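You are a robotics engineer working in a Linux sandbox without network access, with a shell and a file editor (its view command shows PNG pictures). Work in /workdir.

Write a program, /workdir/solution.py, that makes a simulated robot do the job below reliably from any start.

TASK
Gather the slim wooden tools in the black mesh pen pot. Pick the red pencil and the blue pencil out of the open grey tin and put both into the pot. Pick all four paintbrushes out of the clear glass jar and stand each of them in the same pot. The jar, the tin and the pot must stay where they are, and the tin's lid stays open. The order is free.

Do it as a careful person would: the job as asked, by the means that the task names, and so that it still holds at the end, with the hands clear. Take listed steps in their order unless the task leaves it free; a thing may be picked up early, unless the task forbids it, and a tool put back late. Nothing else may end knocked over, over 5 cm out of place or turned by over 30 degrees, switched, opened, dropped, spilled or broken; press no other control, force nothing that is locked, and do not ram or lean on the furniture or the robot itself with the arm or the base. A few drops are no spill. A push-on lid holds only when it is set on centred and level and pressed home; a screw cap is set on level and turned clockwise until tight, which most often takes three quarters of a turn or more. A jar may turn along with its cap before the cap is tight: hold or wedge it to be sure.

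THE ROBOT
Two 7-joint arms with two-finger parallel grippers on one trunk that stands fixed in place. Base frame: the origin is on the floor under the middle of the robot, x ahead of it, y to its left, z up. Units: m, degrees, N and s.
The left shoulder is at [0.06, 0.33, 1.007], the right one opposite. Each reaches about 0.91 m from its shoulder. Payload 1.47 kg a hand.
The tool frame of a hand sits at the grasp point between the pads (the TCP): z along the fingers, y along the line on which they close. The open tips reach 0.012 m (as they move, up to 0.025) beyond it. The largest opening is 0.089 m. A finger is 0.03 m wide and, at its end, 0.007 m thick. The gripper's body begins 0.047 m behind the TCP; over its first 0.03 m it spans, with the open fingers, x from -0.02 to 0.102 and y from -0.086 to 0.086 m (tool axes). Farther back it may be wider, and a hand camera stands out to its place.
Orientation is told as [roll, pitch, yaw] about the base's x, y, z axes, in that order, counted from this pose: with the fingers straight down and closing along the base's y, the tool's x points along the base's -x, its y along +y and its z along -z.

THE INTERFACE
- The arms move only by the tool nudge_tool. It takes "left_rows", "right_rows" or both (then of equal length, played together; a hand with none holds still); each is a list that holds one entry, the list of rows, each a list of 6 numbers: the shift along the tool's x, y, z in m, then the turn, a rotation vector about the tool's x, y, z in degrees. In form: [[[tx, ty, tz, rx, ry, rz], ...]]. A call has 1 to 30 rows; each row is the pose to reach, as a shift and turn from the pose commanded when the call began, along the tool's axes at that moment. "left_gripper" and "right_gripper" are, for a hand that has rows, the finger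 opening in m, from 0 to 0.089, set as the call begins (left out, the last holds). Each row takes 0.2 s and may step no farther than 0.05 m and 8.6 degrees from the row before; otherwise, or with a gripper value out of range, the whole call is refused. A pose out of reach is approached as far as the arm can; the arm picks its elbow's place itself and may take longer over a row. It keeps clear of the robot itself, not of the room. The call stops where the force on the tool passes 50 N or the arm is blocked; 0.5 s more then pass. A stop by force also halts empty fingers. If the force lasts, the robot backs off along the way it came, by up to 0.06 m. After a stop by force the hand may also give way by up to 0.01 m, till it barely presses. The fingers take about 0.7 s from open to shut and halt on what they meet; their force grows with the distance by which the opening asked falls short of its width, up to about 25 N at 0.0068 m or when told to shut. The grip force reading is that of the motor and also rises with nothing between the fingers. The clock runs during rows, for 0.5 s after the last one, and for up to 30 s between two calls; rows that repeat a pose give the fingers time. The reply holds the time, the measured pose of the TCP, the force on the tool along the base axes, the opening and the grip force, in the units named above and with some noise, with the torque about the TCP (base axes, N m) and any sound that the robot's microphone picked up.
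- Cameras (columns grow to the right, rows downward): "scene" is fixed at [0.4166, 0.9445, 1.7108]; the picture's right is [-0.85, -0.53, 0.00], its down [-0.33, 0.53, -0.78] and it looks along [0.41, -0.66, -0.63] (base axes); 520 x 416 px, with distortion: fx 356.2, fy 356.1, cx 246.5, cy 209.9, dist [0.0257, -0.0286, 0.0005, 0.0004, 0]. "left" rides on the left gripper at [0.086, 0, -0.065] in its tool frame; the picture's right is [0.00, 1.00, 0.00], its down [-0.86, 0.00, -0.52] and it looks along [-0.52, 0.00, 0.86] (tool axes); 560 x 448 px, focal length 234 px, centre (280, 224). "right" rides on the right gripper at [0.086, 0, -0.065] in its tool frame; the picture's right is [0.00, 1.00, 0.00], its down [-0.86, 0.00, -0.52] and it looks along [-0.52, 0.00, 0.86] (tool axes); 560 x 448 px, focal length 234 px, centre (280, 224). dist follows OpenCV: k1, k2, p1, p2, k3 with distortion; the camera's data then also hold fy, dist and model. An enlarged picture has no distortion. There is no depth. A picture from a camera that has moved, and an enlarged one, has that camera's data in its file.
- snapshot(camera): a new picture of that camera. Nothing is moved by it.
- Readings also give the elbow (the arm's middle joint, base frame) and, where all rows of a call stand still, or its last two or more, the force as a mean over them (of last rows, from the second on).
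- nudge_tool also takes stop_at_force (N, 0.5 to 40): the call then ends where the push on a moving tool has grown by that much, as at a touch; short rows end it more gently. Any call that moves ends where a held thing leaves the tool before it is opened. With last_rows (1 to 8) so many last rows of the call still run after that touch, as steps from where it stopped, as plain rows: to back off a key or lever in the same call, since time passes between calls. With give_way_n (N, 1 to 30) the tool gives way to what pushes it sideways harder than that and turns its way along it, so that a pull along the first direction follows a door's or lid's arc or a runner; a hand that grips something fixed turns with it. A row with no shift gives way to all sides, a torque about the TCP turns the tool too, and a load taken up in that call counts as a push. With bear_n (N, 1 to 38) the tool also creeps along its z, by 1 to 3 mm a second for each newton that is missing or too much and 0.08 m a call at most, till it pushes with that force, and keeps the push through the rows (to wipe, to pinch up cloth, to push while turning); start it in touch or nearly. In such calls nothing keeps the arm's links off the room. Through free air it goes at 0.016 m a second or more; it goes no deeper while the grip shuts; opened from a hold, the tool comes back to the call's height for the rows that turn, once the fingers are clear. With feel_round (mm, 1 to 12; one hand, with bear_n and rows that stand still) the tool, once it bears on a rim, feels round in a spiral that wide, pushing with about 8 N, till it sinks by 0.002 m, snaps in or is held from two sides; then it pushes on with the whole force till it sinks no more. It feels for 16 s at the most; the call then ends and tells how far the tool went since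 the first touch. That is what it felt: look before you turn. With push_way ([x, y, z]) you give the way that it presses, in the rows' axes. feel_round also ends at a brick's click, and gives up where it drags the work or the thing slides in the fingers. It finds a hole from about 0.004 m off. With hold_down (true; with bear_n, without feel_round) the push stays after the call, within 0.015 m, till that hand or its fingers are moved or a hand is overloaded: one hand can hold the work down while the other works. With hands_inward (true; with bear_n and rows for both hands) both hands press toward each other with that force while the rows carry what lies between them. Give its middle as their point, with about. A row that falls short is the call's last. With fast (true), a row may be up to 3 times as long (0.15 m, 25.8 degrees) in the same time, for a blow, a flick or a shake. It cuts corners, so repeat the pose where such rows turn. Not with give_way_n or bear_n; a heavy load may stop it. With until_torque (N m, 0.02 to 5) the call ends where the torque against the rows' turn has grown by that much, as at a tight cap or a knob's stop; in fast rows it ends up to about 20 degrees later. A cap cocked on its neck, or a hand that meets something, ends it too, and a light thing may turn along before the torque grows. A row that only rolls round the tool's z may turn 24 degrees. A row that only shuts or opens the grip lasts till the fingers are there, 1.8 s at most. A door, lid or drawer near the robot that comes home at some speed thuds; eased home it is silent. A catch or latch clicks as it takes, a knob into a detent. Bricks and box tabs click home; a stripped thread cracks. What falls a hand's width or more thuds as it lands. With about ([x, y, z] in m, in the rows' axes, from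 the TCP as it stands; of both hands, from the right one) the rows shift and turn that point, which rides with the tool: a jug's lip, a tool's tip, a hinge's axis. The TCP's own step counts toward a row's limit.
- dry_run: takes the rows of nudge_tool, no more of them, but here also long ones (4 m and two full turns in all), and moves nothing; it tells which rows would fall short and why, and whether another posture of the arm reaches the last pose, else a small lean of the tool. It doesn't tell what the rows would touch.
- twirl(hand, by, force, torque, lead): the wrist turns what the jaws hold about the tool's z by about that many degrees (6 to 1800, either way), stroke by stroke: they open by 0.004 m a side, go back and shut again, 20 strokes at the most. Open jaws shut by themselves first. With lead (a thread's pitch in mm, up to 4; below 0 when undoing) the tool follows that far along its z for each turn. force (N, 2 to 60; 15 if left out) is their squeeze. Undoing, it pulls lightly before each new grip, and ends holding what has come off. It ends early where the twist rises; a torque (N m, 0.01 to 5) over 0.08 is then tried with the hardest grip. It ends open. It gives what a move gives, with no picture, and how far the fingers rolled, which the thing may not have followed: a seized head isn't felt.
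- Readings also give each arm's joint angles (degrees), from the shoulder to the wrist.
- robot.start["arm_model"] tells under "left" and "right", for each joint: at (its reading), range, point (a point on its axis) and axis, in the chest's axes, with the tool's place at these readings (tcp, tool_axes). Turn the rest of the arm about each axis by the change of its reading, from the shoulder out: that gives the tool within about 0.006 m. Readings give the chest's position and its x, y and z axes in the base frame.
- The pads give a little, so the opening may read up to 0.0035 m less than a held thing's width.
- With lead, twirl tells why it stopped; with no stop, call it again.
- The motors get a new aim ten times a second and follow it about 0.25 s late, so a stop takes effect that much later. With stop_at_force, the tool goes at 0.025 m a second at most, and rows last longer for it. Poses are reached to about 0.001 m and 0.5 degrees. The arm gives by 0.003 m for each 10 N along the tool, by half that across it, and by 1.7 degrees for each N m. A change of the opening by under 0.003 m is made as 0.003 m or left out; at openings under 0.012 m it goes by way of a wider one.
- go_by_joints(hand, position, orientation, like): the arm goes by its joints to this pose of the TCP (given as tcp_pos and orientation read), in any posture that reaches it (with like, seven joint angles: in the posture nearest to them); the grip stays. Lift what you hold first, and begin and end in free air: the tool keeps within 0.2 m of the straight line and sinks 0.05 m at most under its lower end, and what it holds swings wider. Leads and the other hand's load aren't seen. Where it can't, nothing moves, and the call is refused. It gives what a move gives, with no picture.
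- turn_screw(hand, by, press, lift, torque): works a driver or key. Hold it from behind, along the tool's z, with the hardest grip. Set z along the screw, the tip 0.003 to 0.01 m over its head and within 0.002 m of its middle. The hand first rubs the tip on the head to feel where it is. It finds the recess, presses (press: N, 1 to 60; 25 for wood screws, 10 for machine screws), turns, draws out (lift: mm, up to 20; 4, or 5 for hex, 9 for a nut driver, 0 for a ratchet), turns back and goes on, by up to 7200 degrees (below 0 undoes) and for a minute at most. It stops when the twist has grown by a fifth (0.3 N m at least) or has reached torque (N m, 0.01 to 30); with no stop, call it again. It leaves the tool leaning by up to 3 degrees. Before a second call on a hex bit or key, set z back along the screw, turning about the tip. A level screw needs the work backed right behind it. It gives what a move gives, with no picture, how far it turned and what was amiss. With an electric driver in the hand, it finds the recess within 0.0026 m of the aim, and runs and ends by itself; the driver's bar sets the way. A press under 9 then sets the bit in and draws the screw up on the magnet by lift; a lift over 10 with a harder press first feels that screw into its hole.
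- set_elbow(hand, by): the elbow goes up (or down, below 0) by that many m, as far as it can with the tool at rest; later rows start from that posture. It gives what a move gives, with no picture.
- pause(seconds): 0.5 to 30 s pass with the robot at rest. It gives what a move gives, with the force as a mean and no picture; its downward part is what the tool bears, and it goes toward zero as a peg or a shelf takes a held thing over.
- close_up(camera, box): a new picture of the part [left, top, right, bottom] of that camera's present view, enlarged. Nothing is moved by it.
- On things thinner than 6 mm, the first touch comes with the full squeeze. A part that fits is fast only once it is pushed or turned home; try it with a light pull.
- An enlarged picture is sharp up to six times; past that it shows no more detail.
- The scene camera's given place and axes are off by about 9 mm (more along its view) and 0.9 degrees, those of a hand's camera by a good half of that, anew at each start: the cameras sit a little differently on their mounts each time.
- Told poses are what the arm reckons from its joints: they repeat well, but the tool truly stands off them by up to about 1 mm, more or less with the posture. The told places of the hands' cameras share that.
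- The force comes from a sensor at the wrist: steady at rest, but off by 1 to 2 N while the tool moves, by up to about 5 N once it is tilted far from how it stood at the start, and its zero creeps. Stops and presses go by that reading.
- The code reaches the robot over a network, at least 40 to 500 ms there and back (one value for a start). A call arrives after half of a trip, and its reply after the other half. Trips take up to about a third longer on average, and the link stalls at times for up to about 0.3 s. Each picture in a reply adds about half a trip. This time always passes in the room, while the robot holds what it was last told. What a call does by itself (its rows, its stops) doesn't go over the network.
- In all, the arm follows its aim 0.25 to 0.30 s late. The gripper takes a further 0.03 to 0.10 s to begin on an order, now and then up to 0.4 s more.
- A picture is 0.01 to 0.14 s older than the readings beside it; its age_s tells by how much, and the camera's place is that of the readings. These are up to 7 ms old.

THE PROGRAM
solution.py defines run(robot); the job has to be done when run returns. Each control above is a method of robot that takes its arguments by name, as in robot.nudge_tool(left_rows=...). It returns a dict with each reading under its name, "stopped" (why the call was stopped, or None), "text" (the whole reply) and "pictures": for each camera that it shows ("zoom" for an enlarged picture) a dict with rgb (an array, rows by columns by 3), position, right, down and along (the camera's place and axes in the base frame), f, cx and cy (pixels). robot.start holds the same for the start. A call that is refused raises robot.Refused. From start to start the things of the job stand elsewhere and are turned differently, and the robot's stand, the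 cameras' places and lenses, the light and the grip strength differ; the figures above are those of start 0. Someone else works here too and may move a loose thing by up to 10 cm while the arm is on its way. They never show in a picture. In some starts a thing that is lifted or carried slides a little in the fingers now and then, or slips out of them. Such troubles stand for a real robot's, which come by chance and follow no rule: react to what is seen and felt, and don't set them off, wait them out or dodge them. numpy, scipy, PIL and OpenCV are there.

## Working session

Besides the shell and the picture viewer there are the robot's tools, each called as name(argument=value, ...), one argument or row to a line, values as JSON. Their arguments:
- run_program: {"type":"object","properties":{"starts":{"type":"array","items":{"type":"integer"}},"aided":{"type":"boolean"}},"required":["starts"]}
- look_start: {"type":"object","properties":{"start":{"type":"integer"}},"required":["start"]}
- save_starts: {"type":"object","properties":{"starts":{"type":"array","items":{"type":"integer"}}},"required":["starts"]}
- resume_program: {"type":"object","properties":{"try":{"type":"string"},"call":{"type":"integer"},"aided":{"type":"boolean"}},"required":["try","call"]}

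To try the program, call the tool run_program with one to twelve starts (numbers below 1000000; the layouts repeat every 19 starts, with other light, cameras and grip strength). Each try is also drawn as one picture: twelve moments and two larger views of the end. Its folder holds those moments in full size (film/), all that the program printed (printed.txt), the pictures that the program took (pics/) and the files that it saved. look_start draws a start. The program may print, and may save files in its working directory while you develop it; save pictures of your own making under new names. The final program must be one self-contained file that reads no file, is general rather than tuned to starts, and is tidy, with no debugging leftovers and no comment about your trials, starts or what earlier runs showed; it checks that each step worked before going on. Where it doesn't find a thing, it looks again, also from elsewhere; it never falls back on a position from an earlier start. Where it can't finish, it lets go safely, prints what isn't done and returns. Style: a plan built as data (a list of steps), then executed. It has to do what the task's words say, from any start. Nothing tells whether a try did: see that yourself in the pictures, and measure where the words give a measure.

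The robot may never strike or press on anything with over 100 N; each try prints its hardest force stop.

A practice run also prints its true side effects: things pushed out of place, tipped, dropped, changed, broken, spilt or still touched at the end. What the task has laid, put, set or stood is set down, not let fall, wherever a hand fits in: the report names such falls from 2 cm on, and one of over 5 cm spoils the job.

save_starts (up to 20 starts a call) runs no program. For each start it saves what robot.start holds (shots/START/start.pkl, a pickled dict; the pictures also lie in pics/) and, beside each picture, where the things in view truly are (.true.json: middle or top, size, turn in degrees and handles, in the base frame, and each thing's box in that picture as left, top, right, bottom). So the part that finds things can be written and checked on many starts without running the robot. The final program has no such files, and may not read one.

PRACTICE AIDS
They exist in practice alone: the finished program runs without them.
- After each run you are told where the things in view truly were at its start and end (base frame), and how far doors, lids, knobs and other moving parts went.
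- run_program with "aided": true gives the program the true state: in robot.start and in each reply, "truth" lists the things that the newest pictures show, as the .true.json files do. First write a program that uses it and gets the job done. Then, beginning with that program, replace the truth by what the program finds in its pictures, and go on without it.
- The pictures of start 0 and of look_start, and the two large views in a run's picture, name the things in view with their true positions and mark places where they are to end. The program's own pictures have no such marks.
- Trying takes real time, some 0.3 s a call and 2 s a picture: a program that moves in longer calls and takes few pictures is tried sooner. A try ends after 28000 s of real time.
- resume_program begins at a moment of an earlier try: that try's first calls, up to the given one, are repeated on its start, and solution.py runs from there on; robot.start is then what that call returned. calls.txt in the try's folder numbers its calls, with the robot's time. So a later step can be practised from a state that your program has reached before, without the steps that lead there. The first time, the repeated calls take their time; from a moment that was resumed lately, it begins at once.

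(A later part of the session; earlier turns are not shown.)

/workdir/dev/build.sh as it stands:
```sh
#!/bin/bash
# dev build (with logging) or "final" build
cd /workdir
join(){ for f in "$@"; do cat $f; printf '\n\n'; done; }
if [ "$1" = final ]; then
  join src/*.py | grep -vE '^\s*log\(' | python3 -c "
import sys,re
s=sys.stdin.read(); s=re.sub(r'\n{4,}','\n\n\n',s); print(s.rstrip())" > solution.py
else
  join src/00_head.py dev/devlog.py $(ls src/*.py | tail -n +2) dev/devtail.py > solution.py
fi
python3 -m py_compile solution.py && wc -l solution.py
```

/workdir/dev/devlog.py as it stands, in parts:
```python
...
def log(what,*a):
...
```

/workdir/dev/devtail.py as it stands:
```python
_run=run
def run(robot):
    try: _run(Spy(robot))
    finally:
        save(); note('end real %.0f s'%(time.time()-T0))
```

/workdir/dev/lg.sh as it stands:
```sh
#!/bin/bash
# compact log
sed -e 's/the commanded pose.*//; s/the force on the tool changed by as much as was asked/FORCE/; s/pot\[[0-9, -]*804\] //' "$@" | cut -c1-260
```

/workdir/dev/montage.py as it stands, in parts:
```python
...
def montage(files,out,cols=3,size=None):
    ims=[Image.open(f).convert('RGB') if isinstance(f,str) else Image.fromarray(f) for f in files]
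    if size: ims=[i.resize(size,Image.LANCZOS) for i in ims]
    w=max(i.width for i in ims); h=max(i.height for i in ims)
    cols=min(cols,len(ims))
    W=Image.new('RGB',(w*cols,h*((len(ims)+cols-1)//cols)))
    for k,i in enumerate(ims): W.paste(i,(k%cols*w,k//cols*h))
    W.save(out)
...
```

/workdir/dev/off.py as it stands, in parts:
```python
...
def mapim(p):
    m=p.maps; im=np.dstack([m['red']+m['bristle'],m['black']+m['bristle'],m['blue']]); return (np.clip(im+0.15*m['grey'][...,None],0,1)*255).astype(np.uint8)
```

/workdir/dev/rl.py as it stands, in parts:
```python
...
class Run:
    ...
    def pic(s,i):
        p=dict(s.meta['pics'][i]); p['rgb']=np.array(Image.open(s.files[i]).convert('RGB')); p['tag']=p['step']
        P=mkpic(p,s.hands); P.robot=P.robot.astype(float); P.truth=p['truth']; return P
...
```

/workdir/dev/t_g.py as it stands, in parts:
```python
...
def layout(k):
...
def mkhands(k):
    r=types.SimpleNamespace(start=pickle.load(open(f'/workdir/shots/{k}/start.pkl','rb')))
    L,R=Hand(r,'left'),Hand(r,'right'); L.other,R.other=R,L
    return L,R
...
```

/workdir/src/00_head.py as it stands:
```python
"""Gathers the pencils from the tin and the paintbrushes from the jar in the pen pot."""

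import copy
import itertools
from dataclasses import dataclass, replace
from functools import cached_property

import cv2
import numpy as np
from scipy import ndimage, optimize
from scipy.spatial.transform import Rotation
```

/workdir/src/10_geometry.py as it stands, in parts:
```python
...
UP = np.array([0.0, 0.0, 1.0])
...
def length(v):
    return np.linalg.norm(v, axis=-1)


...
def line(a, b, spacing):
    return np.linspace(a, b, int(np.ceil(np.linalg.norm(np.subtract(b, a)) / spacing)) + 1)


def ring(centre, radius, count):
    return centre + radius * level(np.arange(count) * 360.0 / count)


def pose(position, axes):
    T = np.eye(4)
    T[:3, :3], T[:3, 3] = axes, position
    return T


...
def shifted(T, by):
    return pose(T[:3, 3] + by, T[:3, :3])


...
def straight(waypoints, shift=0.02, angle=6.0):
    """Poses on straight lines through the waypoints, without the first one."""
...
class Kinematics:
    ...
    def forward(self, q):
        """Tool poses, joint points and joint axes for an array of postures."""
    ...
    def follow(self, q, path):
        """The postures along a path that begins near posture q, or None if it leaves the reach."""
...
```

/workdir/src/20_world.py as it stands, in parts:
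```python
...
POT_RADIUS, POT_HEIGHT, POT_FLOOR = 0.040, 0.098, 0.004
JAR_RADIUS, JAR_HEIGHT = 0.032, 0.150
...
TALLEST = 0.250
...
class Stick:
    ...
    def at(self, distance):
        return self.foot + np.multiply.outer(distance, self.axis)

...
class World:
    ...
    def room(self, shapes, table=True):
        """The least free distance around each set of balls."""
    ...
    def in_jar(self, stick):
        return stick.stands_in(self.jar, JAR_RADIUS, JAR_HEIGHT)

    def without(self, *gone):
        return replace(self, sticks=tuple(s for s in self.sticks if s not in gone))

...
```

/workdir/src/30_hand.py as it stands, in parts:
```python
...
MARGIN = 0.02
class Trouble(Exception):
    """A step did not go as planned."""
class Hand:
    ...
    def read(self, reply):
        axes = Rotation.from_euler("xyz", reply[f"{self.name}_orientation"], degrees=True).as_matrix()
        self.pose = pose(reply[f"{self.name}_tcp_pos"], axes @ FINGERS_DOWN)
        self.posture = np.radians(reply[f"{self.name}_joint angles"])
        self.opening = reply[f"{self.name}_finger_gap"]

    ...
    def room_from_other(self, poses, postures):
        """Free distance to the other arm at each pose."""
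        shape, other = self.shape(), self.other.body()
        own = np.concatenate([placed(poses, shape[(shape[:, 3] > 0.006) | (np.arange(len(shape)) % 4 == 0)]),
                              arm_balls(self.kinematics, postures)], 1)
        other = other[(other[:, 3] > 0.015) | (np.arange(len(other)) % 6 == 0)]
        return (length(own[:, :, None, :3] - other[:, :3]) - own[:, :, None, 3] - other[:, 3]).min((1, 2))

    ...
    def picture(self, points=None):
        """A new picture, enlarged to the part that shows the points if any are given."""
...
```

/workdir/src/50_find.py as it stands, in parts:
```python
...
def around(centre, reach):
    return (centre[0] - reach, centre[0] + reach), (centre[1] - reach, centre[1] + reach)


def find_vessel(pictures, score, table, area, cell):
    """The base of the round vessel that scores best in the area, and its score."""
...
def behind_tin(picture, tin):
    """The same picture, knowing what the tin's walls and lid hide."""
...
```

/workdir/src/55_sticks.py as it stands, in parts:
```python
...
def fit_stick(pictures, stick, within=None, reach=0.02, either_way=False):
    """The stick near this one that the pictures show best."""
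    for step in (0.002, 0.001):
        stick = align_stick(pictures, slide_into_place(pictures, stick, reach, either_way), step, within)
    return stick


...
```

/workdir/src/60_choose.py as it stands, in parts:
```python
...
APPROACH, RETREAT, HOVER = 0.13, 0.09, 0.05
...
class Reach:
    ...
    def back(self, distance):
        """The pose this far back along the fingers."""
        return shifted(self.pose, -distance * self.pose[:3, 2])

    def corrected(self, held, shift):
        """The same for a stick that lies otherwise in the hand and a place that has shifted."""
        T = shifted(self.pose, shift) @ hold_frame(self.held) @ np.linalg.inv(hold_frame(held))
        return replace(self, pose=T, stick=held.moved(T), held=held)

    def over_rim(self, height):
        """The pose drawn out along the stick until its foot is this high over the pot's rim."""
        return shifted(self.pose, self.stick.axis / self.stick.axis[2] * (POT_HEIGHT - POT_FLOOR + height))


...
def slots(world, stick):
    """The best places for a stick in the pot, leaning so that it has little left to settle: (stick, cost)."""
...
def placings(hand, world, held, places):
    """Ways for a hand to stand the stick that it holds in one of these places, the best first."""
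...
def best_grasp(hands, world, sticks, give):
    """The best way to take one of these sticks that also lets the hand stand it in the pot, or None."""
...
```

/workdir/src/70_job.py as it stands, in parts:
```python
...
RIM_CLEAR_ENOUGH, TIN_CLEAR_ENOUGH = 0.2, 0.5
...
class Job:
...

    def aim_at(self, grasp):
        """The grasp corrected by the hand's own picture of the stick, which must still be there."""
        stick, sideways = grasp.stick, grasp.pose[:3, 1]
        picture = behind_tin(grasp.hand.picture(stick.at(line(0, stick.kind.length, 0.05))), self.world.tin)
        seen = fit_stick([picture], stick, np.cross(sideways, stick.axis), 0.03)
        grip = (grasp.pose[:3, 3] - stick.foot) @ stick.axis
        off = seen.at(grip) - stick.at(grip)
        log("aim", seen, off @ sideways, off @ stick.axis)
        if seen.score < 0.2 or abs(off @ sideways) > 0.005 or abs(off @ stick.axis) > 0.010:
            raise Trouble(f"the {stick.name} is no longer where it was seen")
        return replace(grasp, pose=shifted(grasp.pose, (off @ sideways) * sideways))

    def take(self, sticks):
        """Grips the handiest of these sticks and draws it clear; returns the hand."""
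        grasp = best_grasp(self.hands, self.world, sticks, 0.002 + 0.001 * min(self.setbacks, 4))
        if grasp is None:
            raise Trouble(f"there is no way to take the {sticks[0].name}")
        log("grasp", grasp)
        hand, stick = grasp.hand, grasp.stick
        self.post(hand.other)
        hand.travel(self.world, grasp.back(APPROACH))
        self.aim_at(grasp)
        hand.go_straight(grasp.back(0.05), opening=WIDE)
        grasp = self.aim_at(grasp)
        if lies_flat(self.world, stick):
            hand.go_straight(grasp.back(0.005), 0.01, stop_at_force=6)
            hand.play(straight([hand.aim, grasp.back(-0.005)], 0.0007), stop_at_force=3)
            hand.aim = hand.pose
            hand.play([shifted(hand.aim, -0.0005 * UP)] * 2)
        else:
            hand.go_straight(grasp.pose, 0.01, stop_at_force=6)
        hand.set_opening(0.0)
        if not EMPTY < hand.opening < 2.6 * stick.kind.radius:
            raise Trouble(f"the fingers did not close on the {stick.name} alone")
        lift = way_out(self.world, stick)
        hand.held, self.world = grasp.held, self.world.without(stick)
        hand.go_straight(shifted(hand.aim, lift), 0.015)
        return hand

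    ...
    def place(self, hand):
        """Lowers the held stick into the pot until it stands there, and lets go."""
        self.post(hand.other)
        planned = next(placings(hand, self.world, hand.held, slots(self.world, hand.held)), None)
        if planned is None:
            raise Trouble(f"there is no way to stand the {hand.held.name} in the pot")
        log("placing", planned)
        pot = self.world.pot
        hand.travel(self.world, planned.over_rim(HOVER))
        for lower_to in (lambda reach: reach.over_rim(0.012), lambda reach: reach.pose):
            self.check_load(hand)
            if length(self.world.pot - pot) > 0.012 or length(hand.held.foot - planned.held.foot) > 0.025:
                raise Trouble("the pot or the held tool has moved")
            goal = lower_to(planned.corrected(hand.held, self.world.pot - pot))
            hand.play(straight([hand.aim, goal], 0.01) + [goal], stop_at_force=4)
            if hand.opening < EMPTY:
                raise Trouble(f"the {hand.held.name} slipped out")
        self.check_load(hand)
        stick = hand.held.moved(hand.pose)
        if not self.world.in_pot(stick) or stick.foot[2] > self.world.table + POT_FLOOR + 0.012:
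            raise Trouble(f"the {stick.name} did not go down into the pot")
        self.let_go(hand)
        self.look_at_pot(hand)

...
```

```bash
cd /workdir && sed -n '/paintbrush 1/,$p' runs/008_start1/log.txt | dev/lg.sh | grep -v "gap 0.088" | grep -v "play.*gap 0.022" | head -60; python3 - <<'EOF'
exec(open('/workdir/dev/rl.py').read())
ims=[]
for d in ('runs/008_start1','runs/008_start4'):
    r=Run(d); n=len(r.files)
    ims+=[r.pic(n-1).rgb,mapim(r.pic(n-1)),r.pic(n-7).rgb]
montage(ims,'dev/m.png',3)
EOF
```

```text
== stand paintbrush 1 in the pot (real 250 s, pic 48)
  vessel jar_score [625, -211, 800] 0.47 pic 52
  seen in jar red brush 0.80 foot[617, -203, 814] mid[638, -199, 925] lean 11 to 12
  seen in jar red brush 0.84 foot[630, -224, 814] mid[631, -231, 927] lean 4 to -82
  seen in jar blue brush 0.73 foot[637, -207, 816] mid[644, -208, 929] lean 4 to -5
  seen in jar black brush 0.70 foot[636, -218, 816] mid[641, -224, 928] lean 4 to -50
      truth brush[631, -230, 926]84 brush[642, -224, 926]87 brush[647, -207, 926]90 brush[640, -197, 924]95 pencil[570, 102, 876]55 pencil[566, 108, 877]58 jar[625, -210, 875]0 pot[556, 93, 849]0 tin[622, 270, 829]0
  grasp right c=3.3 at [623, -249, 1004] head 56 down 33 q=[-2, 4, -4, 121, 74, 50, -107] | grip 180.0 slant 36.0 way 1 depth 5.7 | red brush 0.84 foot[630, -224, 814] mid[631, -231, 927] lean 4 to -82 (real 282)
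  aim 0.64 side 1.4 along -6.0 pic 53
    play r t=271.7 [599, -283, 1032] miss 0.3 0.3 gap 0.0144 F [-1.3, 0.0, -0.2] [81, -30, -81, 127, 37, 34, -87]  
  aim 0.37 side 1.8 along 4.9 pic 54
    play r t=275.4 [624, -250, 1004] miss 0.6 0.3 gap 0.0144 F [-1.4, -0.1, 0.1] [97, -31, -92, 125, 38, 26, -88]  
    play r t=277.2 [624, -250, 1004] miss 0.4 0.2 gap 0.0072 F [-1.5, -0.1, 0.1] [97, -31, -92, 125, 38, 26, -88]  
    play r t=281.5 [626, -266, 1254] miss 0.7 0.1 gap 0.0072 F [-1.6, 0.1, -0.2] [83, -18, -78, 94, 32, 58, -63]  
  placing right c=0.8 at [605, 87, 986] head 41 down 60 q=[33, 23, 5, 96, 0, 32, 9] | grip 180.0 slant 36.0 way 1 depth 5.7 | red brush 0.84 foot[536, 72, 807] mid[584, 86, 908] lean 26 to 16 (real 308)
    play r t=286.7 [640, 72, 1215] miss 0.9 0.3 gap 0.0072 F [-1.3, -0.9, 0.1] [64, 34, -54, 54, 35, 69, -20]  
    play r t=288.5 [673, 106, 1129] miss 1.0 0.4 gap 0.0072 F [-0.8, -0.5, -0.3] [51, 48, -47, 39, 42, 74, -4]  
  load grip 181.3 slant 35.8 way 1 depth 6.2 | red brush 0.98 foot[602, 90, 950] mid[650, 104, 1051] lean 26 to 16 | pot [554, 91, 800] 0.62 pic 56
      truth brush[651, 106, 1051]98 brush[643, -222, 926]86 brush[647, -207, 926]90 brush[640, -197, 924]95 pencil[570, 102, 876]55 pencil[566, 108, 877]58 pot[556, 93, 849]0 tin[622, 270, 829]0 jar[625, -210, 875]0
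    play r t=291.4 [655, 102, 1092] miss 0.7 0.5 gap 0.0072 F [-0.7, -0.7, 0.0] [65, 41, -52, 62, 42, 62, -9]  
  load grip 181.9 slant 36.0 way 1 depth 7.2 | red brush 0.99 foot[584, 86, 913] mid[632, 99, 1014] lean 26 to 15 | pot [555, 91, 800] 0.61 pic 58
      truth brush[633, 102, 1014]98 brush[643, -222, 926]86 brush[647, -207, 926]90 brush[640, -197, 924]95 pencil[570, 102, 876]55 pencil[566, 108, 877]58 pot[556, 93, 849]0 tin[622, 270, 829]0 jar[625, -210, 875]0
    play r t=297.4 [607, 88, 985] miss 1.1 0.1 gap 0.0072 F [-0.5, -0.7, 0.0] [79, 34, -53, 92, 44, 41, -17]  
  load grip 173.1 slant 35.0 way 1 depth 5.8 | red brush 0.89 foot[539, 72, 814] mid[588, 87, 915] lean 27 to 16 | pot [556, 91, 800] 0.56 pic 60
      truth brush[585, 88, 908]98 brush[643, -222, 926]86 brush[647, -207, 926]90 brush[640, -197, 924]95 pencil[570, 102, 876]55 pencil[566, 108, 877]58 pot[556, 93, 849]0 tin[622, 270, 829]0 jar[625, -210, 875]0
  vessel pot_score [556, 91, 800] 0.54 pic 64
  seen in pot red pencil 0.85 foot[522, 86, 806] mid[566, 107, 878] lean 34 to 26
  seen in pot blue pencil 0.95 foot[525, 80, 807] mid[568, 101, 878] lean 34 to 26
  seen in pot red brush 0.92 foot[526, 73, 806] mid[585, 100, 897] lean 36 to 25
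      truth brush[585, 102, 896]112 brush[643, -222, 926]86 brush[647, -207, 926]90 brush[640, -197, 924]95 pencil[570, 103, 876]55 pencil[566, 109, 877]58 pot[556, 93, 849]0 jar[625, -210, 875]0 tin[622, 270, 829]0
== stand paintbrush 2 in the pot (real 363 s, pic 64)
  vessel jar_score [625, -211, 800] 0.48 pic 68
  seen in jar red brush 0.92 foot[618, -203, 814] mid[639, -199, 924] lean 11 to 13
  seen in jar black brush 0.66 foot[635, -217, 817] mid[643, -223, 929] lean 5 to -38
  seen in jar blue brush 0.75 foot[636, -207, 816] mid[646, -208, 928] lean 5 to -3
      truth brush[585, 102, 896]112 brush[643, -222, 926]86 brush[647, -207, 926]90 brush[640, -197, 924]95 pencil[570, 103, 876]55 pencil[566, 109, 877]58 jar[625, -210, 875]0 pot[556, 93, 849]0 tin[622, 270, 829]0
  grasp right c=1.9 at [640, -240, 995] head 64 down 35 q=[-6, 11, 0, 113, 67, 56, -104] | grip 168.0 slant 36.0 way 1 depth 5.7 | black brush 0.66 foot[635, -217, 817] mid[643, -223, 929] lean 5 to -38 (real 391)
  aim 0.17 side -0.9 along 18.0 pic 69
  TROUBLE the black brush is no longer where it was seen
  vessel pot_score [555, 91, 800] 0.45 pic 73
  seen in pot red pencil 0.91 foot[521, 86, 804] mid[565, 107, 876] lean 34 to 25
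  seen in pot red brush 0.90 foot[525, 72, 805] mid[584, 99, 896] lean 36 to 25
  seen in pot blue pencil 0.92 foot[524, 79, 805] mid[566, 99, 877] lean 33 to 25
      truth brush[585, 102, 896]112 brush[643, -222, 926]86 brush[647, -207, 926]90 brush[640, -197, 924]95 pencil[570, 103, 876]55 pencil[566, 109, 877]58 pot[556, 93, 849]0 jar[625, -210, 875]0 tin[622, 270, 829]0
  vessel jar_score [625, -211, 800] 0.51 pic 77
  seen in jar red brush 0.85 foot[617, -203, 814] mid[638, -198, 924] lean 11 to 13
  seen in jar black brush 0.67 foot[636, -218, 815] mid[643, -224, 927] lean 5 to -40
  seen in jar blue brush 0.78 foot[637, -208, 816] mid[646, -208, 928] lean 4 to 0
      truth brush[585, 102, 896]112 brush[643, -222, 926]86 brush[647, -207, 926]90 brush[640, -197, 924]95 pencil[570, 103, 876]55 pencil[566, 109, 877]58 jar[625, -210, 875]0 pot[556, 93, 849]0 tin[622, 270, 829]0
  grasp right c=1.8 at [641, -241, 993] head 69 down 35 q=[-9, 14, 2, 109, 65, 62, -107] | grip 168.0 slant 36.0 way 1 depth 5.7 | black brush 0.67 foot[636, -218, 815] mid[643, -224, 927] lean 5 to -40 (real 456)
  aim 0.19 side -1.5 along 27.0 pic 78
  TROUBLE the black brush is no longer where it was seen
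  vessel pot_score [555, 91, 800] 0.51 pic 82
  seen in pot red pencil 0.80 foot[521, 85, 803] mid[564, 106, 875] lean 34 to 26
  seen in pot red brush 0.88 foot[525, 71, 805] mid[584, 99, 896] lean 36 to 25
  seen in pot blue pencil 0.87 foot[524, 78, 806] mid[564, 100, 879] lean 32 to 28
      truth brush[585, 102, 896]112 brush[643, -222, 926]86 brush[647, -207, 926]90 brush[640, -197, 924]95 pencil[570, 103, 876]55 pencil[566, 109, 877]58 pot[556, 93, 849]0 jar[625, -210, 875]0 tin[622, 270, 829]0
  vessel jar_score [625, -211, 800] 0.48 pic 86
  seen in jar red brush 0.89 foot[617, -203, 814] mid[639, -199, 924] lean 11 to 13
  seen in jar blue brush 0.80 foot[636, -208, 815] mid[645, -208, 927] lean 5 to 1
```

View /workdir/dev/m.png

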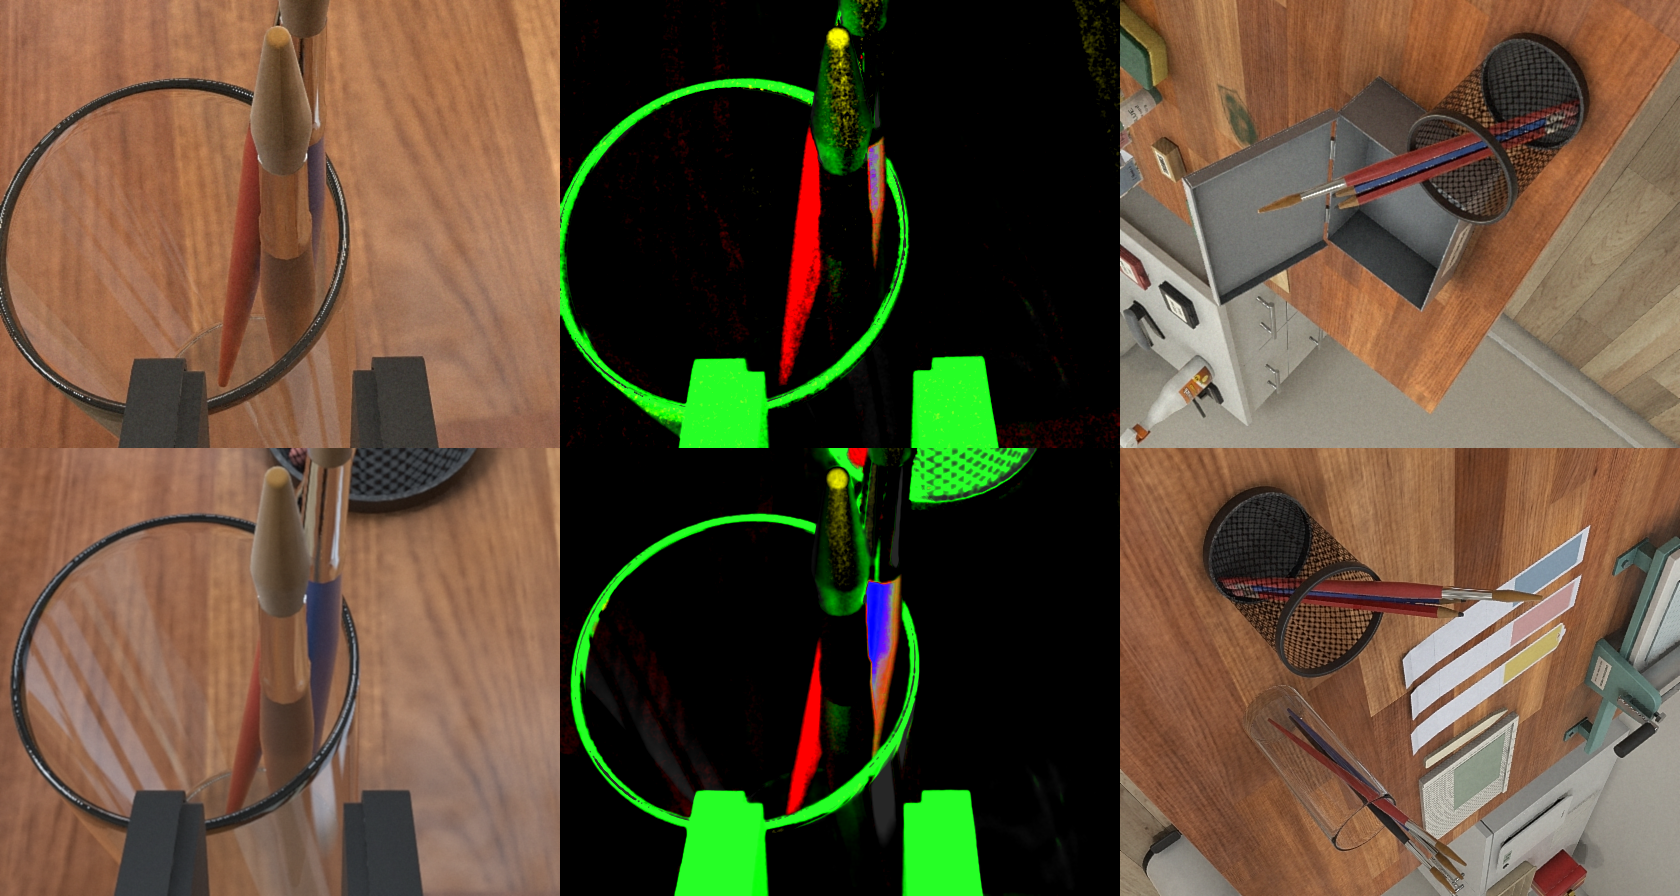

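```bash
cd /workdir && python3 - <<'EOF'
p='/workdir/src/70_job.py'; s=open(p).read()
old=s[s.index("    def aim_at(self, grasp):"):s.index("    def take(self")]
new='''    def aim_at(self, grasp):
        """Makes sure by the hand's own picture that nothing has been moved; returns the grasp, corrected."""
        world, hand, stick, sideways = self.world, grasp.hand, grasp.stick, grasp.pose[:3, 1]
        if world.in_jar(stick):
            pictures = [hand.picture(ring(world.jar + UP * JAR_HEIGHT, 0.06, 8))]
            base, clarity = find_vessel(pictures, jar_score, world.table, around(world.jar, 0.03), 0.002)
            log("vessel", jar_score, base, clarity)
            if clarity < RIM_CLEAR_ENOUGH or length(base - world.jar) > 0.006:
                raise Trouble("the jar has been moved")
            return grasp
        pictures = [behind_tin(hand.picture(stick.at(line(0, stick.kind.length, 0.05))), world.tin)]
        seen = fit_stick(pictures, stick, np.cross(sideways, stick.axis), 0.03)
        grip = (grasp.pose[:3, 3] - stick.foot) @ stick.axis
        off = seen.at(grip) - stick.at(grip)
        log("aim", seen, off @ sideways, off @ stick.axis)
        if seen.score < 0.2 or abs(off @ sideways) > 0.005 or abs(off @ stick.axis) > 0.010:
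            raise Trouble(f"the {stick.name} has been moved")
        return replace(grasp, pose=shifted(grasp.pose, (off @ sideways) * sideways))

'''
s=s.replace(old,new).replace("self.world.table + POT_FLOOR + 0.012:","self.world.table + POT_FLOOR + 0.02:")
open(p,'w').write(s)
EOF
dev/build.sh
```

```text
1644 solution.py
```

run_program(
  starts=[1,0,5,10],
  aided=true,
)

```text
start 1: the program ran to its end; ended at 286 s after 129 calls; force stops 0; side effects: jar of brushes art brush1 is still touched; picture: runs/009_start1/film.png
truly, at the start (base frame, m): art brush middle [0.631, -0.23, 0.926], turned -72.0 degrees; pen pot top [0.556, 0.093, 0.804], turned -180.0 degrees; display stand middle [1.253, 0.605, 0.935], turned -90.0 degrees; art brush middle [0.642, -0.224, 0.926], turned -40.0 degrees; art brush middle [0.647, -0.207, 0.926], turned 7.0 degrees; art brush middle [0.64, -0.197, 0.924], turned 4.0 degrees; pencil middle [0.622, 0.27, 0.806], turned -90.0 degrees; pencil middle [0.588, 0.27, 0.806], turned -90.0 degrees; brush jar middle [0.625, -0.21, 0.875], turned -90.0 degrees; pen pot middle [0.556, 0.093, 0.849], turned -180.0 degrees
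truly, at the end (base frame, m): art brush middle [0.635, -0.244, 1.176], turned -79.0 degrees; pen pot top [0.556, 0.093, 0.804], turned -180.0 degrees; display stand middle [1.253, 0.605, 0.935], turned -90.0 degrees; art brush middle [0.643, -0.222, 0.926], turned -27.0 degrees; art brush middle [0.647, -0.207, 0.926], turned 7.0 degrees; art brush middle [0.64, -0.197, 0.924], turned 4.0 degrees; pencil middle [0.57, 0.101, 0.876], turned 26.0 degrees; pencil middle [0.566, 0.108, 0.877], turned 25.0 degrees; brush jar middle [0.625, -0.21, 0.875], turned -90.0 degrees; cash tin lid middle [0.707, 0.27, 0.924], turned to 105.0 degrees (shut 0.0, open 105.0); pen pot middle [0.556, 0.093, 0.849], turned -180.0 degrees; cash tin middle [0.623, 0.27, 0.829], turned -90.0 degrees
truly, parts that move: cash tin lid turns from 0 (shut) to 105 (open) degrees: 105 at the start, 105 to 105 on the way, 105 at the end; tag topper punch lever turns from 0 (shut) to 11 (open) degrees: -0 at the start, -0 to -0 on the way, -0 at the end
Not done: stand paintbrush 1 in the pot: no clear way for the right hand

start 0: the program ran to its end; ended at 243 s after 105 calls; force stops 0; side effects: none; picture: runs/009_start0/film.png
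truly, at the start (base frame, m): art brush middle [0.681, -0.28, 0.926], turned -72.0 degrees; pen pot top [0.579, -0.202, 0.804], turned 10.0 degrees; display stand middle [1.288, 0.561, 0.935], turned 101.0 degrees; art brush middle [0.692, -0.274, 0.926], turned -40.0 degrees; art brush middle [0.697, -0.257, 0.926], turned 7.0 degrees; art brush middle [0.69, -0.247, 0.924], turned 4.0 degrees; pencil middle [0.672, 0.22, 0.806], turned -90.0 degrees; pencil middle [0.638, 0.22, 0.806], turned -90.0 degrees; pen pot middle [0.579, -0.202, 0.849], turned 10.0 degrees; brush jar middle [0.675, -0.26, 0.875], turned -90.0 degrees
truly, at the end (base frame, m): art brush middle [0.681, -0.28, 0.926], turned -72.0 degrees; pen pot top [0.579, -0.202, 0.804], turned 10.0 degrees; display stand middle [1.288, 0.561, 0.935], turned 101.0 degrees; art brush middle [0.692, -0.274, 0.926], turned -40.0 degrees; art brush middle [0.697, -0.257, 0.926], turned 7.0 degrees; art brush middle [0.69, -0.247, 0.924], turned 4.0 degrees; pencil middle [0.672, 0.22, 0.806], turned -90.0 degrees; pencil middle [0.638, 0.22, 0.806], turned -90.0 degrees; cash tin lid middle [0.756, 0.22, 0.924], turned to 105.0 degrees (shut 0.0, open 105.0); cash tin middle [0.672, 0.22, 0.829], turned -90.0 degrees; smeared price tag middle [0.837, 0.365, 0.802], turned -81.0 degrees; pen pot middle [0.579, -0.202, 0.849], turned 10.0 degrees; brush jar middle [0.675, -0.26, 0.875], turned -90.0 degrees
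truly, parts that move: cash tin lid turns from 0 (shut) to 105 (open) degrees: 105 at the start, 105 to 105 on the way, 105 at the end
Not done: put the blue pencil into the pot: no clear way for the left hand

start 5: the program ran to its end; ended at 238 s after 106 calls; force stops 0; side effects: none; picture: runs/009_start5/film.png
truly, at the start (base frame, m): art brush middle [0.631, -0.23, 0.926], turned -72.0 degrees; pen pot top [0.634, -0.064, 0.804], turned 83.0 degrees; display stand middle [1.235, 0.604, 0.935], turned 95.0 degrees; art brush middle [0.642, -0.224, 0.926], turned -40.0 degrees; art brush middle [0.647, -0.207, 0.926], turned 7.0 degrees; art brush middle [0.64, -0.197, 0.924], turned 4.0 degrees; pencil middle [0.622, 0.27, 0.806], turned -90.0 degrees; pencil middle [0.588, 0.27, 0.806], turned -90.0 degrees; brush jar middle [0.625, -0.21, 0.875], turned -90.0 degrees; cash tin lid middle [0.706, 0.27, 0.924], turned to 105.0 degrees (shut 0.0, open 105.0); cash tin middle [0.622, 0.27, 0.829], turned -90.0 degrees; pen pot middle [0.634, -0.064, 0.849], turned 83.0 degrees
truly, at the end (base frame, m): art brush middle [0.631, -0.23, 0.926], turned -72.0 degrees; pen pot top [0.634, -0.064, 0.804], turned 83.0 degrees; display stand middle [1.235, 0.604, 0.935], turned 95.0 degrees; art brush middle [0.642, -0.224, 0.926], turned -40.0 degrees; art brush middle [0.647, -0.207, 0.926], turned 7.0 degrees; art brush middle [0.64, -0.197, 0.924], turned 4.0 degrees; pencil middle [0.65, -0.064, 0.876], turned 12.0 degrees; pencil middle [0.649, -0.053, 0.876], turned 8.0 degrees; pen pot middle [0.634, -0.064, 0.849], turned 83.0 degrees; brush jar middle [0.625, -0.21, 0.875], turned -90.0 degrees; cash tin lid middle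 [0.706, 0.27, 0.924], turned to 105.0 degrees (shut 0.0, open 105.0); cash tin middle [0.622, 0.27, 0.829], turned -90.0 degrees; holder strip middle [0.901, 0.075, 0.809], its own corners [[0.809, 0.176, 0.802], [0.949, -0.051, 0.813], [0.992, -0.024, 0.813], [0.852, 0.203, 0.802]], 100% lying open; tag topper punch middle [0.959, -0.018, 0.812], turned -59.0 degrees; tag topper punch lever middle [0.974, -0.044, 0.836], turned to -0.0 degrees (shut 0.0, open 11.0); holder strip middle [0.906, -0.275, 0.801], its own corners [[0.772, -0.303, 0.806], [1.039, -0.298, 0.8], [1.038, -0.247, 0.8], [0.772, -0.252, 0.806]], 100% lying open
truly, parts that move: cash tin lid turns from 0 (shut) to 105 (open) degrees: 105 at the start, 105 to 105 on the way, 105 at the end; tag topper punch lever turns from 0 (shut) to 11 (open) degrees: -0 at the start, -0 to -0 on the way, -0 at the end
Not done: put the red pencil into the pot: the left hand finds no place to watch the pot from

start 10: the program ran to its end; ended at 278 s after 129 calls; force stops 0; side effects: none; picture: runs/009_start10/film.png
truly, at the start (base frame, m): art brush middle [0.631, -0.23, 0.926], turned -72.0 degrees; pen pot top [0.747, 0.133, 0.804], turned 175.0 degrees; display stand middle [1.251, 0.586, 0.935], turned -109.0 degrees; art brush middle [0.642, -0.224, 0.926], turned -40.0 degrees; art brush middle [0.647, -0.207, 0.926], turned 7.0 degrees; art brush middle [0.64, -0.197, 0.924], turned 4.0 degrees; pencil middle [0.622, 0.27, 0.806], turned -90.0 degrees; pencil middle [0.588, 0.27, 0.806], turned -90.0 degrees; cash tin lid middle [0.706, 0.27, 0.924], turned to 105.0 degrees (shut 0.0, open 105.0); cash tin middle [0.622, 0.27, 0.829], turned -90.0 degrees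; pen pot middle [0.747, 0.133, 0.849], turned 175.0 degrees
truly, at the end (base frame, m): art brush middle [0.631, -0.23, 0.926], turned -72.0 degrees; pen pot top [0.747, 0.133, 0.804], turned 175.0 degrees; display stand middle [1.251, 0.586, 0.935], turned -109.0 degrees; art brush middle [0.642, -0.224, 0.926], turned -40.0 degrees; art brush middle [0.647, -0.207, 0.926], turned 7.0 degrees; art brush middle [0.64, -0.197, 0.924], turned 4.0 degrees; pencil middle [0.764, 0.13, 0.876], turned 13.0 degrees; pencil middle [0.757, 0.15, 0.877], turned 23.0 degrees; pen pot middle [0.747, 0.133, 0.849], turned 175.0 degrees; cash tin lid middle [0.706, 0.27, 0.924], turned to 105.0 degrees (shut 0.0, open 105.0); cash tin middle [0.622, 0.27, 0.829], turned -90.0 degrees; holder strip middle [0.901, 0.075, 0.809], its own corners [[0.809, 0.176, 0.802], [0.949, -0.051, 0.813], [0.992, -0.024, 0.813], [0.852, 0.203, 0.802]], 100% lying open; brush jar middle [0.625, -0.21, 0.875], turned -90.0 degrees; tag topper punch middle [0.959, -0.018, 0.812], turned -59.0 degrees; tag topper punch lever middle [0.974, -0.044, 0.836], turned to -0.0 degrees (shut 0.0, open 11.0); smeared price tag middle [0.787, 0.415, 0.802], turned -81.0 degrees
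truly, parts that move: cash tin lid turns from 0 (shut) to 105 (open) degrees: 105 at the start, 105 to 105 on the way, 105 at the end; tag topper punch lever turns from 0 (shut) to 11 (open) degrees: -0 at the start, -0 to -0 on the way, -0 at the end
Not done: put the red pencil into the pot: the left hand finds no places to look from
```

```bash
cd /workdir && tail -14 runs/009_start1/log.txt | dev/lg.sh; echo; sed -n '/blue pencil into/,$p' runs/009_start0/log.txt | dev/lg.sh | grep -v truth | head -10; echo;  tail -22 runs/009_start5/log.txt | dev/lg.sh; echo; tail -22 runs/009_start10/log.txt | dev/lg.sh
```

```text
    play r t=276.7 [596, -278, 1020] miss 0.5 0.1 gap 0.0144 F [-1.4, -0.5, 0.3] [80, -34, -77, 133, 31, 22, -78]  
  vessel jar_score [625, -212, 800] 0.70 pic 54
    play r t=280.1 [621, -247, 992] miss 0.5 0.1 gap 0.0144 F [-1.5, -0.5, 0.4] [96, -35, -88, 130, 32, 15, -80]  
    play r t=281.9 [621, -247, 992] miss 0.4 0.1 gap 0.0076 F [-1.6, -0.4, 0.3] [96, -35, -88, 130, 32, 15, -80]  
    play r t=286.1 [626, -262, 1241] miss 0.2 0.1 gap 0.0076 F [-1.1, -0.4, -0.5] [76, -21, -68, 100, 25, 49, -55]  
  placing right c=0.7 at [602, 96, 973] head 49 down 62 q=[31, 25, 7, 94, 5, 34, -1] | grip 168.0 slant 36.0 way 1 depth 5.7 | red brush 0.86 foot[537, 73, 807] mid[584, 93, 907] lean 27 to 23 (real 318)
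  TROUBLE no clear way for the right hand
  placing right c=0.7 at [602, 96, 973] head 49 down 62 q=[31, 25, 7, 94, 5, 34, -1] | grip 168.0 slant 36.0 way 1 depth 5.7 | red brush 0.86 foot[537, 73, 807] mid[584, 93, 907] lean 27 to 23 (real 319)
  TROUBLE no clear way for the right hand
  placing right c=0.7 at [602, 96, 973] head 49 down 62 q=[31, 25, 7, 94, 5, 34, -1] | grip 168.0 slant 36.0 way 1 depth 5.7 | red brush 0.86 foot[537, 73, 807] mid[584, 93, 907] lean 27 to 23 (real 319)
  TROUBLE no clear way for the right hand
  placing right c=0.7 at [602, 96, 973] head 49 down 62 q=[31, 25, 7, 94, 5, 34, -1] | grip 168.0 slant 36.0 way 1 depth 5.7 | red brush 0.86 foot[537, 73, 807] mid[584, 93, 907] lean 27 to 23 (real 320)
  TROUBLE no clear way for the right hand
end real 320 s

== put the blue pencil into the pot (real 104 s, pic 18)
    play l t=92.7 [420, 450, 1170] miss 0.6 0.3 gap 0.0887 F [-0.1, 0.2, -0.2] [7, -21, -27, 104, 5, 92, -78]  
    play r t=97.5 [385, -337, 1136] miss 0.9 0.3 gap 0.0887 F [-0.4, 0.6, 0.6] [-6, -59, -6, 149, 22, 56, 55]  
    play r t=98.9 [381, -345, 1151] miss 0.4 0.3 gap 0.0887 F [-0.5, 0.8, 0.6] [-11, -59, -8, 147, 29, 59, 71]  
    play l t=102.8 [585, 296, 1011] miss 0.5 0.2 gap 0.0887 F [-0.5, 0.2, -0.2] [7, -6, -8, 125, 27, 40, 0]  
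    play l t=106.8 [565, 180, 1012] miss 0.3 0.3 gap 0.0887 F [0.1, 0.4, 0.3] [13, -6, 8, 125, -26, 40, 0]  
  vessel refine_tin [676, 222, 799] 0.60 pic 21
  seen in tin red pencil 0.90 foot[638, 305, 805] mid[637, 218, 805] lean 90 to -90
  seen in tin blue pencil 0.78 foot[671, 306, 805] mid[672, 220, 805] lean 90 to -90
  grasp left c=2.6 at [672, 178, 826] head 0 down 90 q=[10, 40, 5, 84, -4, 56, -74] | grip 128.0 slant 0.0 way 1 depth 3.8 | blue pencil 0.78 foot[671, 306, 805] mid[672, 220, 805] lean 90 to -90 (real 123)

    play l t=199.3 [591, 227, 828] miss 0.5 0.1 gap 0.0147 F [-0.4, 0.3, 0.9] [34, 28, -26, 106, 16, 54, -90]  
    play l t=202.0 [591, 227, 827] miss 0.2 0.1 gap 0.0067 F [-0.4, 0.3, 2.6] [34, 28, -26, 106, 16, 54, -90]  
    play l t=204.0 [591, 227, 906] miss 1.3 0.1 gap 0.0067 F [0.4, 0.0, 0.2] [34, 22, -27, 101, 11, 64, -87]  
  placing left c=3.7 at [648, -52, 931] head 3 down 27 q=[46, 30, -6, 100, -94, 36, 121] | grip 128.0 slant 0.0 way 1 depth 3.8 | red pencil 0.89 foot[609, -54, 808] mid[648, -52, 885] lean 27 to 3 (real 217)
    play l t=209.1 [686, 204, 1098] miss 1.3 0.4 gap 0.0067 F [0.1, 0.0, 0.2] [48, 26, -39, 74, -9, 70, -25]  
    play l t=213.1 [720, -48, 1074] miss 1.1 0.4 gap 0.0067 F [0.5, 0.0, 0.6] [76, 43, -59, 87, -18, 17, 62]  
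  load grip 129.0 slant -0.4 way 1 depth 4.0 | red pencil 0.97 foot[679, -50, 950] mid[719, -48, 1027] lean 27 to 3 | pot [634, -63, 801] 0.64 pic 40
      truth brush[631, -230, 926]84 brush[642, -224, 926]87 brush[647, -207, 926]90 brush[640, -197, 924]95 pencil[650, -63, 876]55 pencil[719, -49, 1026]64 pot[634, -64, 849]0 jar[625, -210, 875]0 tin[622, 270, 829]0
    play l t=216.2 [702, -47, 1038] miss 1.0 0.2 gap 0.0067 F [0.3, -0.1, 0.0] [82, 46, -64, 94, -19, 12, 68]  
  load grip 130.0 slant 0.2 way 1 depth 4.2 | red pencil 0.99 foot[663, -49, 912] mid[701, -47, 989] lean 26 to 3 | pot [634, -63, 801] 0.67 pic 42
      truth brush[631, -230, 926]84 brush[642, -224, 926]87 brush[647, -207, 926]90 brush[640, -197, 924]95 pencil[650, -63, 876]55 pencil[702, -48, 989]65 pot[634, -64, 849]0 jar[625, -210, 875]0 tin[622, 270, 829]0
    play l t=222.4 [650, -51, 932] miss 0.8 0.1 gap 0.0067 F [0.6, 0.1, 0.8] [93, 57, -69, 108, -17, 2, 79]  
  load grip 130.0 slant -0.1 way 1 depth 4.6 | red pencil 0.84 foot[609, -53, 808] mid[648, -51, 885] lean 27 to 3 | pot [634, -63, 801] 0.63 pic 44
      truth brush[631, -230, 926]84 brush[642, -224, 926]87 brush[647, -207, 926]90 brush[640, -197, 924]95 pencil[650, -63, 876]55 pencil[649, -52, 884]64 pot[634, -64, 849]0 jar[625, -210, 875]0 tin[622, 270, 829]0
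    play l t=225.0 [650, -51, 933] miss 0.4 0.2 gap 0.0221 F [0.6, -0.1, 0.7] [93, 57, -69, 108, -17, 2, 79]  
    play l t=229.3 [570, -55, 973] miss 0.7 0.1 gap 0.0221 F [0.3, 0.2, 0.2] [113, 52, -80, 120, -17, 6, 79]  
  TROUBLE the left hand finds no places to look from
    play r t=237.8 [420, -450, 1170] miss 0.4 0.3 gap 0.0888 F [-0.2, 0.2, -0.3] [42, -32, -47, 103, -10, 93, -64]  
  TROUBLE the left hand finds no place to watch the pot from
  TROUBLE the left hand finds no place to watch the pot from
  TROUBLE the left hand finds no place to watch the pot from
end real 264 s

    play l t=246.1 [592, 230, 828] miss 6.3 0.2 gap 0.0148 F [-0.4, 0.1, 1.1] [22, 28, -14, 103, 9, 56, -86] stopped in row 10 (left hand): FORCE; 
    play l t=247.2 [592, 230, 828] miss 0.5 0.0 gap 0.0148 F [-0.2, 0.0, 1.2] [22, 28, -14, 103, 9, 56, -86]  
    play l t=249.0 [593, 230, 828] miss 0.5 0.0 gap 0.0068 F [0.5, 0.0, 0.8] [23, 28, -14, 103, 9, 56, -86]  
    play l t=251.0 [592, 230, 908] miss 0.4 0.1 gap 0.0068 F [0.3, 0.1, 0.1] [22, 22, -14, 98, 7, 67, -84]  
  placing left c=3.4 at [756, 147, 930] head 46 down 25 q=[44, 47, -22, 78, -60, 56, 105] | grip 128.0 slant 0.0 way 1 depth 3.8 | red pencil 0.89 foot[721, 133, 806] mid[754, 152, 884] lean 26 to 29 (real 262)
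    play l t=256.1 [673, 255, 1113] miss 0.9 0.4 gap 0.0068 F [1.3, -0.6, -0.5] [29, 33, -26, 52, -4, 93, -37]  
    play l t=260.8 [816, 182, 1074] miss 0.9 0.1 gap 0.0068 F [1.5, 0.8, -0.7] [48, 56, -52, 56, -22, 54, 72]  
    play l t=261.6 [816, 181, 1074] miss 0.7 0.1 gap 0.0068 F [1.6, 0.9, -0.4] [48, 56, -52, 56, -22, 54, 72]  
  load grip 126.0 slant -1.4 way 1 depth 0.6 | red pencil 1.00 foot[782, 168, 952] mid[816, 188, 1028] lean 27 to 30 | pot [747, 137, 799] 0.60 pic 49
      truth brush[631, -230, 926]84 brush[642, -224, 926]87 brush[647, -207, 926]90 brush[640, -197, 924]95 pencil[764, 130, 876]68 pencil[815, 187, 1029]69 pot[747, 133, 849]0 jar[625, -210, 875]0 tin[622, 270, 829]0
    play l t=264.7 [797, 173, 1035] miss 0.7 0.3 gap 0.0068 F [1.5, 0.7, -0.5] [56, 56, -57, 68, -23, 48, 78]  
  load grip 127.0 slant -1.4 way 1 depth 0.6 | red pencil 1.00 foot[764, 161, 911] mid[797, 180, 989] lean 26 to 29 | pot [747, 137, 799] 0.60 pic 51
      truth brush[631, -230, 926]84 brush[642, -224, 926]87 brush[647, -207, 926]90 brush[640, -197, 924]95 pencil[764, 130, 876]68 pencil[797, 179, 990]70 pot[747, 133, 849]0 tin[622, 270, 829]0 jar[625, -210, 875]0
    play l t=270.8 [754, 149, 930] miss 0.1 0.4 gap 0.0068 F [1.4, 0.8, -0.5] [66, 60, -59, 82, -26, 41, 91]  
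  load grip 128.1 slant -0.5 way 1 depth 0.9 | red pencil 0.85 foot[721, 138, 804] mid[753, 156, 883] lean 25 to 29 | pot [746, 135, 799] 0.38 pic 53
      truth brush[631, -230, 926]84 brush[642, -224, 926]87 brush[647, -207, 926]90 brush[640, -197, 924]95 pencil[764, 130, 876]68 pencil[753, 154, 885]70 pot[747, 133, 849]0 tin[622, 270, 829]0
    play l t=273.3 [754, 149, 930] miss 0.5 0.1 gap 0.022 F [1.5, 1.0, -0.5] [66, 61, -59, 82, -26, 41, 91]  
    play l t=277.6 [696, 90, 966] miss 0.2 0.1 gap 0.022 F [1.4, 1.0, -0.4] [77, 55, -60, 86, -26, 50, 92]  
  TROUBLE the left hand finds no places to look from
  TROUBLE the left hand finds no places to look from
  TROUBLE the left hand finds no places to look from
end real 359 s
```

```bash
cd /workdir && cat > /tmp/t.py <<'EOF'
import sys; sys.argv=['x']
exec(open('/workdir/dev/t_g.py').read())
def setq(h,q,opening=0.022):
    h.posture=np.radians(q); h.pose=h.aim=h.kinematics.forward(h.posture[None])[0][0]; h.opening=opening
def why(self,world,goal):
        kin = self.kinematics
        (posture,), (strain,) = kin.postures([goal]); print('goal',np.degrees(posture).round(),strain)
        ends = np.minimum(self.room(world, [self.aim, goal], np.array([self.posture, posture])) - 0.003, MARGIN)
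        crossing = world if self.held else replace(world, table=world.table + TALLEST - MARGIN)
        for height in (goal[2, 3] if self.held else crossing.table + 0.05) + np.arange(0, 0.25, 0.03):
            up, over = (shifted(T, UP * max(0, height - T[2, 3])) for T in (self.aim, goal))
            rise, sink = straight([self.aim, up]), straight([goal, over])
            rising, sinking = kin.follow(self.posture, rise), kin.follow(posture, sink)
            if rising is None or sinking is None:
                print('%.2f'%height,'rising',rising is not None,'sinking',sinking is not None); continue
            swinging = line(rising[-1], sinking[-1], 0.05)
            swing = list(kin.forward(swinging)[0])
            path = rise + swing[1:-1] + sink[::-1] + [goal]
            postures = np.vstack([rising, swinging[1:-1], sinking[::-1], posture])
            print('%.2f'%height,ends,self.room(crossing, swing, swinging).min(),self.room(world, rise, rising).min(),self.room(world, sink, sinking).min(),self.room_from_other(path, postures).min())
w=layout(0); L,R=mkhands(0); setq(L,[13,-6,8,125,-26,40,0],0.088); setq(R,[-11,-59,-8,147,29,59,71],0.088)
g=best_grasp((L,R),w,w.sticks[:1],0.002); why(L,w,g.back(APPROACH))
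w=layout(1); L,R=mkhands(1); setq(R,[76,-21,-68,100,25,49,-55],0.0076); setq(L,[21,-62,-16,149,9,51,91])
g=best_grasp((L,R),w,w.sticks[2:3],0.002); R.held=g.held; w=w.without(g.stick)
p=next(placings(R,w,g.held,slots(w,g.stick))); why(R,w,p.over_rim(HOVER))
print(np.degrees(L.kinematics.low).round(),np.degrees(L.kinematics.high).round())
EOF
python3 /tmp/t.py; grep "play l" runs/009_start1/log.txt | tail -2
```

```text
goal [ 11.  33.   4.  73.  -2.  74. -75.] 0.5526674583178887
1.08 [0.02   0.0151] 0.016329011722708456 0.15634820959934723 0.034437401279470585 0.43987292584712173
1.11 rising True sinking False
1.14 rising True sinking False
1.17 rising True sinking False
1.20 rising True sinking False
1.23 rising True sinking False
1.26 rising True sinking False
1.29 rising True sinking False
1.32 rising True sinking False
goal [28. 46.  7. 37.  9. 69.  0.] 0.29063986648136925
1.11 [0.02 0.02] 0.02933497010020405 0.02933497010020386 0.05360279087544947 0.242937653191781
1.14 rising True sinking False
1.17 rising True sinking False
1.20 rising True sinking False
1.23 rising True sinking False
1.26 rising True sinking False
1.29 rising True sinking False
1.32 rising True sinking False
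1.35 rising True sinking False
[-169. -110. -169.    3. -169.   12. -169.] [169. 112. 169. 175. 169. 172. 169.]
    play l t=246.6 [385, 259, 1134] miss 0.7 0.3 gap 0.022 F [0.3, -0.2, -0.3] [20, -59, -13, 149, 6, 52, 65]  
    play l t=248.2 [383, 266, 1154] miss 0.5 0.2 gap 0.022 F [0.4, -0.2, -0.2] [15, -60, -13, 148, 16, 52, 85]  
```

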